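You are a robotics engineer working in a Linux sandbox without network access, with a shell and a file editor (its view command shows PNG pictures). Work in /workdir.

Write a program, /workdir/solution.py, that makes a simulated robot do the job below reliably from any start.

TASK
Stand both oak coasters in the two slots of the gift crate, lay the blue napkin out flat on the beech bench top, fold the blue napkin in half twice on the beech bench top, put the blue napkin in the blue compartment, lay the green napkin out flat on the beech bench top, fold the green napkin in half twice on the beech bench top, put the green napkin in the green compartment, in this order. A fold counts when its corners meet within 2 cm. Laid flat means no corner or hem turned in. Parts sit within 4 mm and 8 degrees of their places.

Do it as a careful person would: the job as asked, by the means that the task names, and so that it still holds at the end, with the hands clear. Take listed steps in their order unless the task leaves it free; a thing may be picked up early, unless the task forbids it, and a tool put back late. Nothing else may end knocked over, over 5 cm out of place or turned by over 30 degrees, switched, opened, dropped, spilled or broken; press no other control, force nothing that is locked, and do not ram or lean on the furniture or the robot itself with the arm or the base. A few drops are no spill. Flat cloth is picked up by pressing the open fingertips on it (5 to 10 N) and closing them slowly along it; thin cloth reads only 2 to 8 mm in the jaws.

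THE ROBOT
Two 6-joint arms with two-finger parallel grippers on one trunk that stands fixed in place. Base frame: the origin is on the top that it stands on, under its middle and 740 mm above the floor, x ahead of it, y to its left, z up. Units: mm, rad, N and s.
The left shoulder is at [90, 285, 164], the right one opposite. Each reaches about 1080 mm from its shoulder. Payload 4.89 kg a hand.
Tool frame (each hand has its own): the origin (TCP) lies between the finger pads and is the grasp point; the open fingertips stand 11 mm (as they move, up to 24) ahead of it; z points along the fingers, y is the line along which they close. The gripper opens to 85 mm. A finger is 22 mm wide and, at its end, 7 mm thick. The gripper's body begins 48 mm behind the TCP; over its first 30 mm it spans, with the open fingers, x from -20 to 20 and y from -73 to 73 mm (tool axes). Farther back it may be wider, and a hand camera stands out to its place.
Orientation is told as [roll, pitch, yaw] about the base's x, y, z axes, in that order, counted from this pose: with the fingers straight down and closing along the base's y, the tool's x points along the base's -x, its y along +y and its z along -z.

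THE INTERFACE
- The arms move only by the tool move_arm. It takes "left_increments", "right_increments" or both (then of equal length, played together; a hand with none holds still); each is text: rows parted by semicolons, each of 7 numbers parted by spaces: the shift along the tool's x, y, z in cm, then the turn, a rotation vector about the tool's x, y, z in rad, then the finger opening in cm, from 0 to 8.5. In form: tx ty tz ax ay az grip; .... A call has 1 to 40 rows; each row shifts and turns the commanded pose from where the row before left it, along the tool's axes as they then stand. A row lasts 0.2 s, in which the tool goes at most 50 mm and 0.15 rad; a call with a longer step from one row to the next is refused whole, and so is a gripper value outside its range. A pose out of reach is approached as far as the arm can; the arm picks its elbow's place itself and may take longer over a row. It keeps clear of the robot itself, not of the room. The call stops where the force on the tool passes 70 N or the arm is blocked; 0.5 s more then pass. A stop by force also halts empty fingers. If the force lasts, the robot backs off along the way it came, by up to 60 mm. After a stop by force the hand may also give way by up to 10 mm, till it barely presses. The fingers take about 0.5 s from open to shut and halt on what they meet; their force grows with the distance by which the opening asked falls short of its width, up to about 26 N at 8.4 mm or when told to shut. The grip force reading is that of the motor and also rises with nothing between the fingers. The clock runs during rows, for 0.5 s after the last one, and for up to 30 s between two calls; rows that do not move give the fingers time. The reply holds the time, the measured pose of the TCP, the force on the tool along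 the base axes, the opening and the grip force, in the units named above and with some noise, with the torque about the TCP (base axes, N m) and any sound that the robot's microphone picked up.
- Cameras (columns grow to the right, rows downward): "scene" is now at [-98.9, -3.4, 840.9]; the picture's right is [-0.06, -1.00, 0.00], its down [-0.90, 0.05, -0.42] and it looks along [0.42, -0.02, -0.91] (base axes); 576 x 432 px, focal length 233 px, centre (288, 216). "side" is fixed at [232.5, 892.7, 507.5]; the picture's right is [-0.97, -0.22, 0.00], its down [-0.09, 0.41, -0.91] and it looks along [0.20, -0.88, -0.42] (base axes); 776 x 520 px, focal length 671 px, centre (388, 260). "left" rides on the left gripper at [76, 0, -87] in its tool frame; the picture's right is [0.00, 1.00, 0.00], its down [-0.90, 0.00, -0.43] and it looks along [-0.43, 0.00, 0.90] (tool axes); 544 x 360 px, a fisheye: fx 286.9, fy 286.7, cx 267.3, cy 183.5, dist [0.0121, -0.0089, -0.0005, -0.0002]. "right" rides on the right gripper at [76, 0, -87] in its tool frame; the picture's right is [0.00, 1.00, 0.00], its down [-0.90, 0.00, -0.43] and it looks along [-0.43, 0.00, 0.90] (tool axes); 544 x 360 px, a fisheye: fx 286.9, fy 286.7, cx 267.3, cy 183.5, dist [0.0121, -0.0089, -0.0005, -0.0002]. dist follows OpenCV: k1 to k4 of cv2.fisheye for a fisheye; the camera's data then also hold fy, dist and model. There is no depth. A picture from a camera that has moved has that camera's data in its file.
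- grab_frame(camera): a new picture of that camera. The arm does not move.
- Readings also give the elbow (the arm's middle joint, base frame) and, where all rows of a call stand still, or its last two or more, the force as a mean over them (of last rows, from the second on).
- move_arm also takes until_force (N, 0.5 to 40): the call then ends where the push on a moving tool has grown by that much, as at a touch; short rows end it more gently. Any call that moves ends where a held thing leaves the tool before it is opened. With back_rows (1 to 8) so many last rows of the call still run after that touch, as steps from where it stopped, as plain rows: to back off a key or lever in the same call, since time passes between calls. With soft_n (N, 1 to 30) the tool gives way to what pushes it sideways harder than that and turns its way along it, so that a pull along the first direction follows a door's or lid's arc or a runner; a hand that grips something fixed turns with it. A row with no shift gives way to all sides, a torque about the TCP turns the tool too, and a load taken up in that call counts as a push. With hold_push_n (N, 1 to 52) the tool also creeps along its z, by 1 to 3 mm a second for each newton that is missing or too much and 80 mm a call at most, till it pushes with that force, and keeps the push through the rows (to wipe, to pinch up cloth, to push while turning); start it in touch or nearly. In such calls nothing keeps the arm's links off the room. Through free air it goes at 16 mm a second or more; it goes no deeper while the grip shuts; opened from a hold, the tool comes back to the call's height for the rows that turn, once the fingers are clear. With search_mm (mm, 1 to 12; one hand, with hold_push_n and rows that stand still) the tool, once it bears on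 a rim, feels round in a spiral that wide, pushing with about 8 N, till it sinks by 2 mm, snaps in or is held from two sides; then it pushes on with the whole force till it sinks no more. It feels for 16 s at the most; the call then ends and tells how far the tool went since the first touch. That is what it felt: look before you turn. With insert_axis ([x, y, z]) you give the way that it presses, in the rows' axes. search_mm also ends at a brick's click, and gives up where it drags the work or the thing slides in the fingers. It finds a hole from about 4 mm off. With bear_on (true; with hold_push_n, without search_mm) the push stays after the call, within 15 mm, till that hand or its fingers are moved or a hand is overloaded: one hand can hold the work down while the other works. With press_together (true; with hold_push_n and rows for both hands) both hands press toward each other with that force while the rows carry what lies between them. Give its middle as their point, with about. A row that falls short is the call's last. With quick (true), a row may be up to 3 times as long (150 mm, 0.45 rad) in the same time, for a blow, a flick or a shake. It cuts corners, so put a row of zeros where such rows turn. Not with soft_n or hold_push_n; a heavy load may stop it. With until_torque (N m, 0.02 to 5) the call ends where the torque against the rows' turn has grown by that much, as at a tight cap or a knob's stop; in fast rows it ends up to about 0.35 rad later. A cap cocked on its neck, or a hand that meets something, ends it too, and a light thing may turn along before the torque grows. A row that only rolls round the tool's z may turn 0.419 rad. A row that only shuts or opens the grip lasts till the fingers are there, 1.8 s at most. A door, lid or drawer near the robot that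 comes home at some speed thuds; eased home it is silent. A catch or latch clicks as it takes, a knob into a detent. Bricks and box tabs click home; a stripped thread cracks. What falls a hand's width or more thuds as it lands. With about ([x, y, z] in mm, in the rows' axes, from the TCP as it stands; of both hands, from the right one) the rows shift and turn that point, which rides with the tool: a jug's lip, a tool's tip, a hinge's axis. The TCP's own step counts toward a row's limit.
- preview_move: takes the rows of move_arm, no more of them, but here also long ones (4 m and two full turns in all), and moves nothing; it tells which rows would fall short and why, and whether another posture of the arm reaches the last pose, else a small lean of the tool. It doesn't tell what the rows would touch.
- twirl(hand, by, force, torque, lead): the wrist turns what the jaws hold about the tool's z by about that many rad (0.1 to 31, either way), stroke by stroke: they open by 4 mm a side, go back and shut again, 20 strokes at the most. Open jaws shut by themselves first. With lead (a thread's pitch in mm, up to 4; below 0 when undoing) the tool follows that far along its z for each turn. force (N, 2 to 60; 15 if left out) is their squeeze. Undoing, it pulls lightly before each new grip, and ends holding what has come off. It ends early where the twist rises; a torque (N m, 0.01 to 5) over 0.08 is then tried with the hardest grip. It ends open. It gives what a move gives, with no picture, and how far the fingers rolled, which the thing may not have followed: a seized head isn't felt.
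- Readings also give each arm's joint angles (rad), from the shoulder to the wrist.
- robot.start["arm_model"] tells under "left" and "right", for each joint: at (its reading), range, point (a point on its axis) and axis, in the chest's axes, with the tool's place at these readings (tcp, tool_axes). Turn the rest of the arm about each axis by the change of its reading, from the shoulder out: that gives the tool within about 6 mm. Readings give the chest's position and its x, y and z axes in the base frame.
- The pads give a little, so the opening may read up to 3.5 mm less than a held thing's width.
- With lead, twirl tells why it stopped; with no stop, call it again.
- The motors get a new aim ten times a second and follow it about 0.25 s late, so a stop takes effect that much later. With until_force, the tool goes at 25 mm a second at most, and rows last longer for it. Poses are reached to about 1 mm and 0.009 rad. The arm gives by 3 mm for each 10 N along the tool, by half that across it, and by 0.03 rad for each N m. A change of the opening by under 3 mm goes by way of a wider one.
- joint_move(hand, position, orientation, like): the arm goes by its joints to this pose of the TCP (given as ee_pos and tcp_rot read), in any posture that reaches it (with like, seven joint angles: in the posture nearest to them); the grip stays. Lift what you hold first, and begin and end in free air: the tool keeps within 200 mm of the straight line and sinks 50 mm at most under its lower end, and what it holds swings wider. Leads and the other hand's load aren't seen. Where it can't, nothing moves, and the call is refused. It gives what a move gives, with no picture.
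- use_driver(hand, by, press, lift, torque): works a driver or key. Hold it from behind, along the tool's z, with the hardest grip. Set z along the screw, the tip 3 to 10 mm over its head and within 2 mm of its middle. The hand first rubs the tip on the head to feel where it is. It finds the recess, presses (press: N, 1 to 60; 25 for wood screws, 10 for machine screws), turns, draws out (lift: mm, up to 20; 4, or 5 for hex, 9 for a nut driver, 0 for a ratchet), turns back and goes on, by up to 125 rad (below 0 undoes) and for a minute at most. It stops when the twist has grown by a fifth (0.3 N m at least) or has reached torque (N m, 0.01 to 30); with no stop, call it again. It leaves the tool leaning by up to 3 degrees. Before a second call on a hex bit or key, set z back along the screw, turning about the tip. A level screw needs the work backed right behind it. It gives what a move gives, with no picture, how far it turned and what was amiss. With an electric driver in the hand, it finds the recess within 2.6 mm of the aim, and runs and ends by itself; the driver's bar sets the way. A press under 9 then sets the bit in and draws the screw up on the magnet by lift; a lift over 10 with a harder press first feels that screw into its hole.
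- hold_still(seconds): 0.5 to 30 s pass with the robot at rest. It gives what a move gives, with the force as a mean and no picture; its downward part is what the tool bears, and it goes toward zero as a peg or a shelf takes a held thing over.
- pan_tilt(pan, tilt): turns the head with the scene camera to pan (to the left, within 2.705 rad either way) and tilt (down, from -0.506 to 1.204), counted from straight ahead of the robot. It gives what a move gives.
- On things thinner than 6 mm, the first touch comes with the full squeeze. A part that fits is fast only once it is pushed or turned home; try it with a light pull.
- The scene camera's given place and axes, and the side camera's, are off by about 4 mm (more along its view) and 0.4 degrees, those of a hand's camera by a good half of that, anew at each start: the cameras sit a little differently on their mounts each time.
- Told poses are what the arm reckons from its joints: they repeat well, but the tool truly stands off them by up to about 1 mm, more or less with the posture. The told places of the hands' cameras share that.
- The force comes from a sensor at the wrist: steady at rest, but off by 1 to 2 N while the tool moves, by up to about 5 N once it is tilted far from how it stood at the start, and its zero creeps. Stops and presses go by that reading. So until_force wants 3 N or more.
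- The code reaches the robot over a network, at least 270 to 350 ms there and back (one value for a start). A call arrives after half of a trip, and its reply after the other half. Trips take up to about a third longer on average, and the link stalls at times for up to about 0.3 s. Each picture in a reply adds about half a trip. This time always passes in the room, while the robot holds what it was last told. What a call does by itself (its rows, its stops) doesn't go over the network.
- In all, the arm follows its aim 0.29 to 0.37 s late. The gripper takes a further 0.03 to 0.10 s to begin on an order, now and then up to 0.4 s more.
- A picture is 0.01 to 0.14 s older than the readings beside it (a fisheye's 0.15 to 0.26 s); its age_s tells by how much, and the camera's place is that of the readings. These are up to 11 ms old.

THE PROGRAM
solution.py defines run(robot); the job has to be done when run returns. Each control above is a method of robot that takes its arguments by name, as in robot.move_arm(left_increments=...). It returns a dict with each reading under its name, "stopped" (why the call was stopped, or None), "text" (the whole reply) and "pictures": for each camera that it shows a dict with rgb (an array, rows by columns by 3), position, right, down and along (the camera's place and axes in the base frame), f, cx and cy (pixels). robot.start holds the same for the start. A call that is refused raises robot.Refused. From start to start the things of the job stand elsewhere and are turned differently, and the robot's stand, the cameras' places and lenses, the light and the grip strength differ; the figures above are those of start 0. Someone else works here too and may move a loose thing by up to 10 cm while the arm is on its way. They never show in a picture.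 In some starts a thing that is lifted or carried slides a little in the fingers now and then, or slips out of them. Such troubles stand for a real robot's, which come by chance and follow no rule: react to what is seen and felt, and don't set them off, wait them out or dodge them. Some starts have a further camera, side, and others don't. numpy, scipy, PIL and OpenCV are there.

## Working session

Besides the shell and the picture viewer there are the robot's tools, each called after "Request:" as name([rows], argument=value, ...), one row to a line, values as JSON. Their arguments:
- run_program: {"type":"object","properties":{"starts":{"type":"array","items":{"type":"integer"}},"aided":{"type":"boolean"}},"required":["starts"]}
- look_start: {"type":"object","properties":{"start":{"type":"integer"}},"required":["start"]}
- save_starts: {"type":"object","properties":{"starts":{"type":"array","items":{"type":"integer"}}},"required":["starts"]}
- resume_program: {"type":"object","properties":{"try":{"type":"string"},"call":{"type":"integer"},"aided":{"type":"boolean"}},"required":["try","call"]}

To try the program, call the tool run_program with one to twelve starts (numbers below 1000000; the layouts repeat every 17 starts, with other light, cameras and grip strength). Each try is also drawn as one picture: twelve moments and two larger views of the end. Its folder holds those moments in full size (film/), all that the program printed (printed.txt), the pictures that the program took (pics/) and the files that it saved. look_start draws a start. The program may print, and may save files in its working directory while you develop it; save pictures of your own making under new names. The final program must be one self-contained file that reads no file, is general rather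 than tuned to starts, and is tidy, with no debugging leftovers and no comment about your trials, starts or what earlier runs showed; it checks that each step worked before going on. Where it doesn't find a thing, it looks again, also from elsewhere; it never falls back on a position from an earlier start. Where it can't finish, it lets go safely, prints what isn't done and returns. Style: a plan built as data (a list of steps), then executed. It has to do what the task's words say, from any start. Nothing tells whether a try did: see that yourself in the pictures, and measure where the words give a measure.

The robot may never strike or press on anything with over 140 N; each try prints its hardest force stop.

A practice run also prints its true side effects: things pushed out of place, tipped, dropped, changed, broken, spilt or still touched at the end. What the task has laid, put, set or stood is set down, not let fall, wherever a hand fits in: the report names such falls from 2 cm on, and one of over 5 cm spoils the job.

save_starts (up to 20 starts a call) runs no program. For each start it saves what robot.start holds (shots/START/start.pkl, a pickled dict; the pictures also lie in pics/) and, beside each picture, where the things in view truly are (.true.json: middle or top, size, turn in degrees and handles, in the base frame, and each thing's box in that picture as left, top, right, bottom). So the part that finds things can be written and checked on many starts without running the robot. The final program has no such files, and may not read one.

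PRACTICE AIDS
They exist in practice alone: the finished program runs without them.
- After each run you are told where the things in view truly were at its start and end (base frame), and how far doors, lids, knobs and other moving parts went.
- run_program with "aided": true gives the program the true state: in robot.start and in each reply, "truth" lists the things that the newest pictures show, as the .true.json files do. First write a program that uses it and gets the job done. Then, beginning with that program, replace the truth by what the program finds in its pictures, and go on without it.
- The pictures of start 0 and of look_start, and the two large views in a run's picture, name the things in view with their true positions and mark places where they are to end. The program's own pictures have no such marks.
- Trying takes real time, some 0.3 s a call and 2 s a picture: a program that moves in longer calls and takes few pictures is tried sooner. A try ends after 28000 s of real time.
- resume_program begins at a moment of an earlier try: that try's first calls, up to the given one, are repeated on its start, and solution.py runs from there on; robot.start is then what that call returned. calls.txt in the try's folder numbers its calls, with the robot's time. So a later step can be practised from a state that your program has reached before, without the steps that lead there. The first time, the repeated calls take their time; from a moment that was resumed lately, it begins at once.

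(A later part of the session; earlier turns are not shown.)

View /workdir/view/b.png

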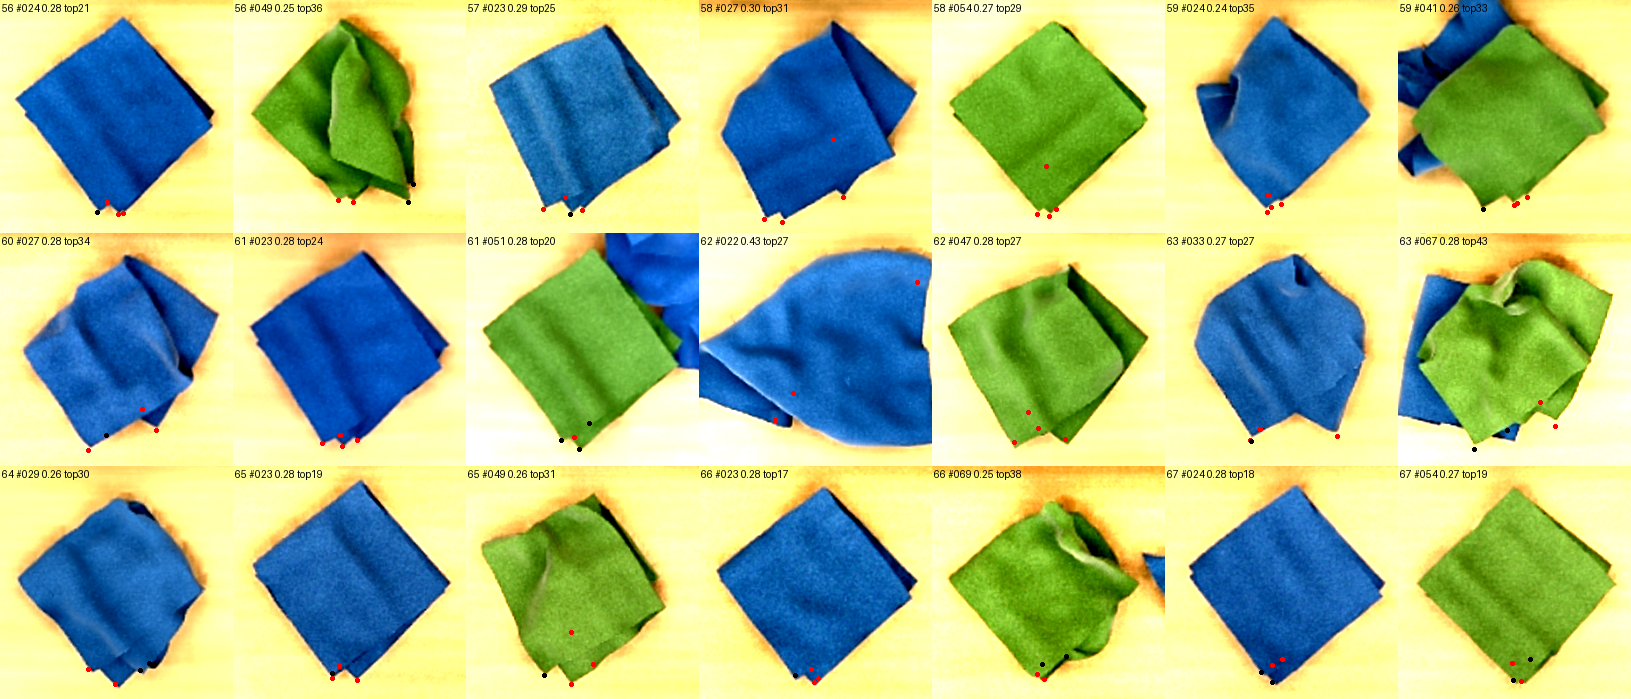

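View /workdir/view/a.png

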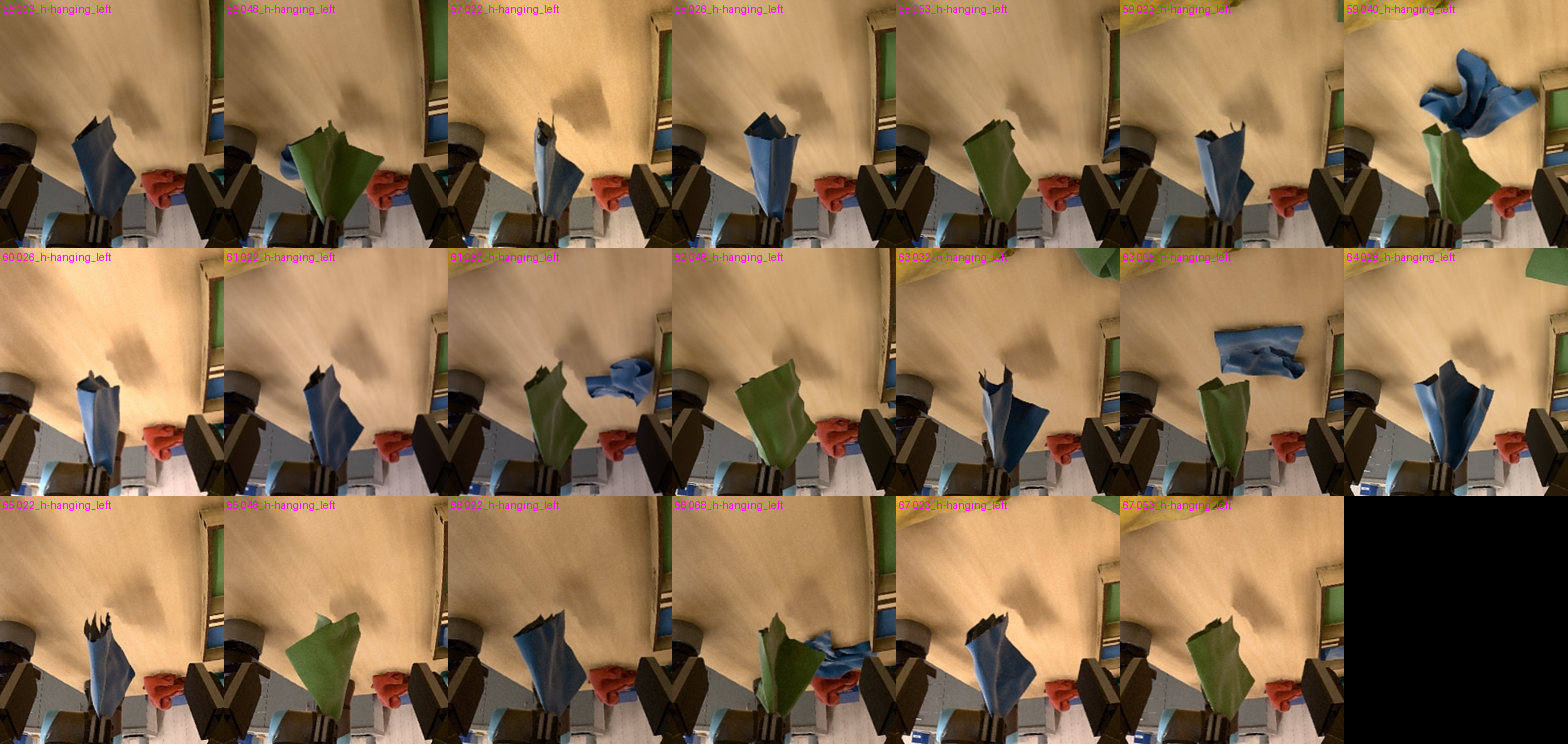

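```bash
cd /workdir
for d in runs/02[1-6]_*; do echo == $d; grep -vE "^(seen|ACT)" $d/log.txt | cut -c1-190 | tail -n 7; done; cat exp/e22.py | head -40; for s in 1 4 7 8 10; do echo 018_$s; grep -A5 "ACT fold again" runs/018_start$s/log.txt | grep -E "^(pinched|lifted|down|seen)" | sed -e 's/ t [0-9.]* / /' -e 's/f\[[^]]*\]//g' -e 's/quad.*TRUE//' | cut -c1-170; done
```

```text
== runs/021_start10
    after [[107, 43, 2], [110, 48, 1], [367, 51, 1], [358, 55, 3]]
op 45 press 2.0 depth 13 splay 0.15 rows 10 z0 [np.float64(2.5), np.float64(2.7)] z1 [np.float64(2.6), np.float64(7.3)] open [8.8, 2.4] moved [[14, -7], [17, -6], [-18, -1], [-19, -1]]
    after [[108, 40, 1], [108, 37, 2], [361, 41, 1], [354, 44, 3]]
op 70 press 2.0 depth 22 splay 0.15 rows 10 z0 [np.float64(3.3), np.float64(2.7)] z1 [np.float64(2.9), np.float64(3.4)] open [8.8, 2.4] moved [[30, -7], [30, -5], [-28, -8], [-33, -8]]
    after [[124, 34, 1], [123, 33, 2], [351, 29, 1], [340, 33, 3]]
op 45 press 7.0 depth 22 splay 0.15 rows 10 z0 [np.float64(2.5), np.float64(2.4)] z1 [np.float64(2.5), np.float64(2.7)] open [3.1, 2.4] moved [[22, -3], [24, -3], [-16, 1], [-20, 3]]
    after [[121, 33, 1], [122, 31, 2], [360, 31, 2], [346, 36, 3]]
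== runs/022_start10
{'opening': 70, 'press': 2.5}
before [[105, 60, 1], [99, 60, 2], [361, 56, 2], [358, 56, 3]] [85.2, 85.2]
moved [[29, 1], [32, 0], [-28, 0], [-30, -3]] [9.2, 2.9]
lifted [[207, 48, 32], [206, 55, 38], [230, 49, 6], [227, 56, 24]] [9.2, 2.4]
down [[202, 49, 5], [208, 56, 6], [175, 44, 1], [206, 64, 5]] [9.2, 2.4]
end [[201, 49, 6], [208, 55, 6], [175, 44, 1], [205, 64, 5]] [39.6, 40.0]
== runs/023_start8
{'opening': 70, 'press': 2.5}
before [[97, 75, 1], [92, 76, 3], [342, 46, 1], [348, 44, 1]] [84.8, 84.8]
moved [[28, -6], [28, -9], [-30, -1], [-24, -5]] [8.4, 2.8]
lifted [[213, 42, 11], [213, 58, 30], [238, 62, 40], [219, 36, 8]] [8.0, 2.4]
down [[181, 43, 1], [212, 61, 4], [228, 67, 1], [183, 32, 1]] [4.3, 2.4]
end [[181, 43, 1], [212, 61, 3], [228, 67, 1], [183, 32, 1]] [40.5, 40.0]
== runs/024_start10
{'opening': 60, 'press': 2.5, 'off': 7.0}
before [[105, 60, 1], [99, 60, 2], [361, 56, 2], [358, 56, 3]] [85.2, 85.2]
moved [[25, 2], [29, 2], [-17, -8], [-22, -4]] [2.9, 2.4]
lifted [[205, 64, 47], [203, 62, 47], [229, 48, 6], [226, 62, 20]] [2.9, 2.4]
down [[214, 66, 7], [212, 64, 7], [177, 48, 1], [194, 64, 3]] [2.9, 2.4]
end [[214, 66, 7], [212, 64, 7], [177, 48, 1], [194, 64, 3]] [40.4, 40.0]
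== runs/025_start8
{'opening': 60, 'press': 2.5, 'off': 7.0}
before [[97, 75, 1], [92, 76, 3], [342, 46, 1], [348, 44, 1]] [84.8, 84.8]
moved [[17, -5], [21, -6], [-25, 1], [-17, -5]] [2.8, 8.8]
lifted [[207, 58, 33], [204, 56, 35], [230, 65, 34], [202, 46, 7]] [2.8, 8.4]
down [[206, 63, 3], [206, 60, 4], [216, 70, 1], [188, 58, 6]] [2.8, 8.8]
end [[205, 63, 3], [205, 60, 5], [216, 70, 1], [187, 59, 6]] [40.5, 40.0]
== runs/026_start10
{}
before [[105, 60, 1], [99, 60, 2], [361, 56, 2], [358, 56, 3]] [85.2, 85.2]
pinched [[121, 59, 0], [126, 59, 6], [358, 59, 2], [353, 61, 2]] [1.6, 4.8]
lifted [[127, 1, 1], [206, 60, 84], [359, 59, 2], [354, 61, 2]] [1.6, 1.6]
down [[208, -22, 12], [328, 59, 15], [360, 59, 1], [357, 59, 2]] [1.6, 1.6]
end [[202, -24, 2], [325, 61, 15], [360, 59, 1], [357, 59, 3]] [40.0, 40.4]
def fold2(nap, opening, press, depth=22, off=3.0, lean=0.4, rows=12):
    arms, moves = nap.arms, nap.moves
    a, b, c, d = facing(nap.take_in_hand().quad(), heading(0))
    left, right = (b + c) / 2, (a + d) / 2
    along = unit(left - right); way = -left_of(along)
    grips = {"left": Grip(left - depth * along - off * way, way, bearing(-along), 0.15 * along), "right": Grip(right + 18 * along - off * way, way, bearing(along), -0.15 * along)}
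    def at(hand, z, gap=opening): return fingers_at(grips[hand], 0, z, gap)
    c0 = true_corners(arms)
    order = sorted(range(4), key=lambda i: (c0[i, 0] > 220, c0[i, 2]))
    def tell(tag): log(tag, true_corners(arms)[order].round().astype(int).tolist(), [arms.opening(h) for h in HANDS])
    tell("before")
    arms.route(*[{hand: at(hand, z) for hand in grips} for z in (125, 22)])
    arms.move({h: at(h, 6) for h in grips}, step=5)
    gaps = [opening] * 8 + list(np.linspace(opening, 0, rows)) + [0, 0]
    arms.play({h: pressing_rows([at(h, arms.aim[h].fingertips()[2], g) for g in gaps]) for h in HANDS}, hold_push_n=press)
    log("moved", (true_corners(arms) - c0)[order, :2].round().astype(int).tolist(), [arms.opening(h) for h in HANDS]); shot(arms, "g-pinched", ["left"])
    arms.holding = {h: CLOTH_HOLD for h in HANDS}
    hang = 125 - opening / 2
    end = np.array([300.0, 0.0])
    start = (sum(g.point for g in grips.values()) / 2 - end) @ way
    ends = {h: g._replace(point=g.point - way * start) for h, g in grips.items()}
    arms.route({h: fingers_at(g, way * start, hang + 40, 0) for h, g in ends.items()}, step=15)
    tell("lifted"); shot(arms, "h-lifted", ["left"])
    arms.route({h: fingers_at(g, way * -135, hang + 40, 0) for h, g in ends.items()}, step=20)
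    def at2(gone, height, share=1.0, gap=0.0):
        return {hand: fingers_at(grip, way * gone, height, gap, way * lean * share) for hand, grip in ends.items()}
    level = 4.0
    arms.move(at2(-125, hang + 15, 0), at2(-90, hang - 5, 0.33), at2(-30, 30), at2(0, level + 8), step=12)
    tell("down"); shot(arms, "i-down", ["left"])
    arms.holding.clear()
    arms.move(at2(1, level + 10, gap=12), at2(3, level + 12, gap=24), at2(3 + 40 * lean, level + 40, gap=28), step=8)
    arms.route(at2(3 + 55 * lean, level + 125, 0, 40))
    tell("end")

def run(robot):
    robot = Counting(robot); arms, bench, moves, nap, act = setup(robot, True)
    v = dict(opening=60, press=2.5, off=7.0)
    log(v)
    try: act("fold again", lambda: fold2(nap, **v))
    except Exception: log("CRASH", traceback.format_exc()[-900:]); print("crash")
018_1
pinched L [236, 33, 27] o2.8  R [230, -45, 27] o2.0  TRUE [([[339,55,1],[136,51,10],[123,63,1],[318,50,1]],0.43,18.0)]
lifted L [153, 39, 164] o2.8  R [147, -39, 163] o2.0  TRUE [([[163,63,39],[143,51,38],[159,60,23],[171,53,31]],0.09,154.0)]
down L [311, 28, 34] o2.4  R [305, -51, 34] o2.0  TRUE [([[221,64,4],[200,46,11],[187,57,1],[195,51,1]],0.24,25.0)]
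seen area 0.26  [([[221,65,3],[200,46,11],[187,58,1],[195,51,1]],0.26,27.0)]
018_4
pinched L [222, 40, 28] o2.4  R [224, -44, 27] o2.4  TRUE [([[124,70,1],[122,73,4],[324,55,2],[342,39,1]],0.42,21.0)]
lifted L [149, 40, 161] o1.9  R [150, -45, 162] o2.4  TRUE [([[164,11,1],[149,59,28],[170,57,43],[178,9,1]],0.13,153.0)]
down L [308, 41, 31] o1.9  R [310, -43, 33] o2.4  TRUE [([[172,9,1],[193,67,1],[225,64,1],[184,9,1]],0.28,28.0)]
seen area 0.28  [([[172,10,1],[193,70,1],[226,66,1],[184,10,1]],0.29,29.0)]
018_7
pinched L [220, 42, 27] o2.9  R [213, -42, 27] o2.3  TRUE [([[112,65,1],[108,68,2],[324,51,2],[335,48,1]],0.43,23.0)]
lifted L [153, 48, 162] o2.9  R [146, -36, 162] o2.3  TRUE [([[150,64,24],[143,61,26],[161,72,37],[151,64,21]],0.1,156.0)]
down L [312, 35, 32] o2.9  R [305, -50, 32] o2.3  TRUE [([[192,66,1],[192,68,3],[213,73,1],[194,66,1]],0.24,28.0)]
seen area 0.26  [([[191,66,1],[192,68,3],[213,74,1],[193,66,1]],0.26,19.0)]
018_8
pinched L [216, 40, 27] o2.8  R [204, -44, 26] o2.4  TRUE [([[120,72,1],[120,72,4],[320,44,2],[327,42,1]],0.41,27.0)]
lifted L [155, 48, 161] o2.8  R [144, -37, 162] o2.4  TRUE [([[155,66,38],[151,65,38],[173,64,39],[154,53,14]],0.08,162.0)]
down L [313, 26, 32] o2.8  R [302, -58, 31] o2.4  TRUE [([[207,62,3],[205,59,4],[218,65,1],[187,54,4]],0.24,32.0)]
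seen area 0.26  [([[206,62,3],[204,58,4],[218,65,1],[187,53,4]],0.26,26.0)]
018_10
pinched L [231, 40, 27] o7.9  R [229, -42, 27] o2.4  TRUE [([[336,53,2],[115,50,2],[117,51,1],[349,47,2]],0.44,22.0)]
lifted L [152, 43, 163] o7.6  R [148, -41, 162] o2.4  TRUE [([[158,68,36],[130,42,24],[148,5,1],[157,26,1]],0.1,155.0)]
down L [310, 39, 32] o7.6  R [308, -45, 32] o2.4  TRUE [([[201,67,4],[186,47,18],[167,9,16],[192,31,1]],0.27,26.0)]
seen area 0.28  [([[201,67,4],[185,47,17],[166,9,16],[192,31,1]],0.28,24.0)]
```

```bash
cd /workdir && ls && ls src exp tools && wc -l src/*.py
```

```text
exp
pics
runs
shots
solution.py
src
src_old
start0
tools
view
exp:
common.py
e18.py
e19.py
e21.py
e22.py
e26.py
e27.py
e29.py
e38.py
e40.py

src:
__pycache__
bench.py
coasters.py
dev.py
devrun.py
geo.py
kin.py
motion.py
napkin.py
plan.py
sight.py

tools:
after.py
brief.py
build.py
camerr.py
carvetest.py
cases.py
crop.py
dry.py
dry2.py
dry3.py
hemtest.py
looks.py
mont.py
rigidtest.py
scans.py
scanview.py
summ.py
tops.py
  117 src/bench.py
  114 src/coasters.py
   37 src/dev.py
    9 src/devrun.py
  168 src/geo.py
   38 src/kin.py
  178 src/motion.py
  529 src/napkin.py
   68 src/plan.py
  220 src/sight.py
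 1478 total
```

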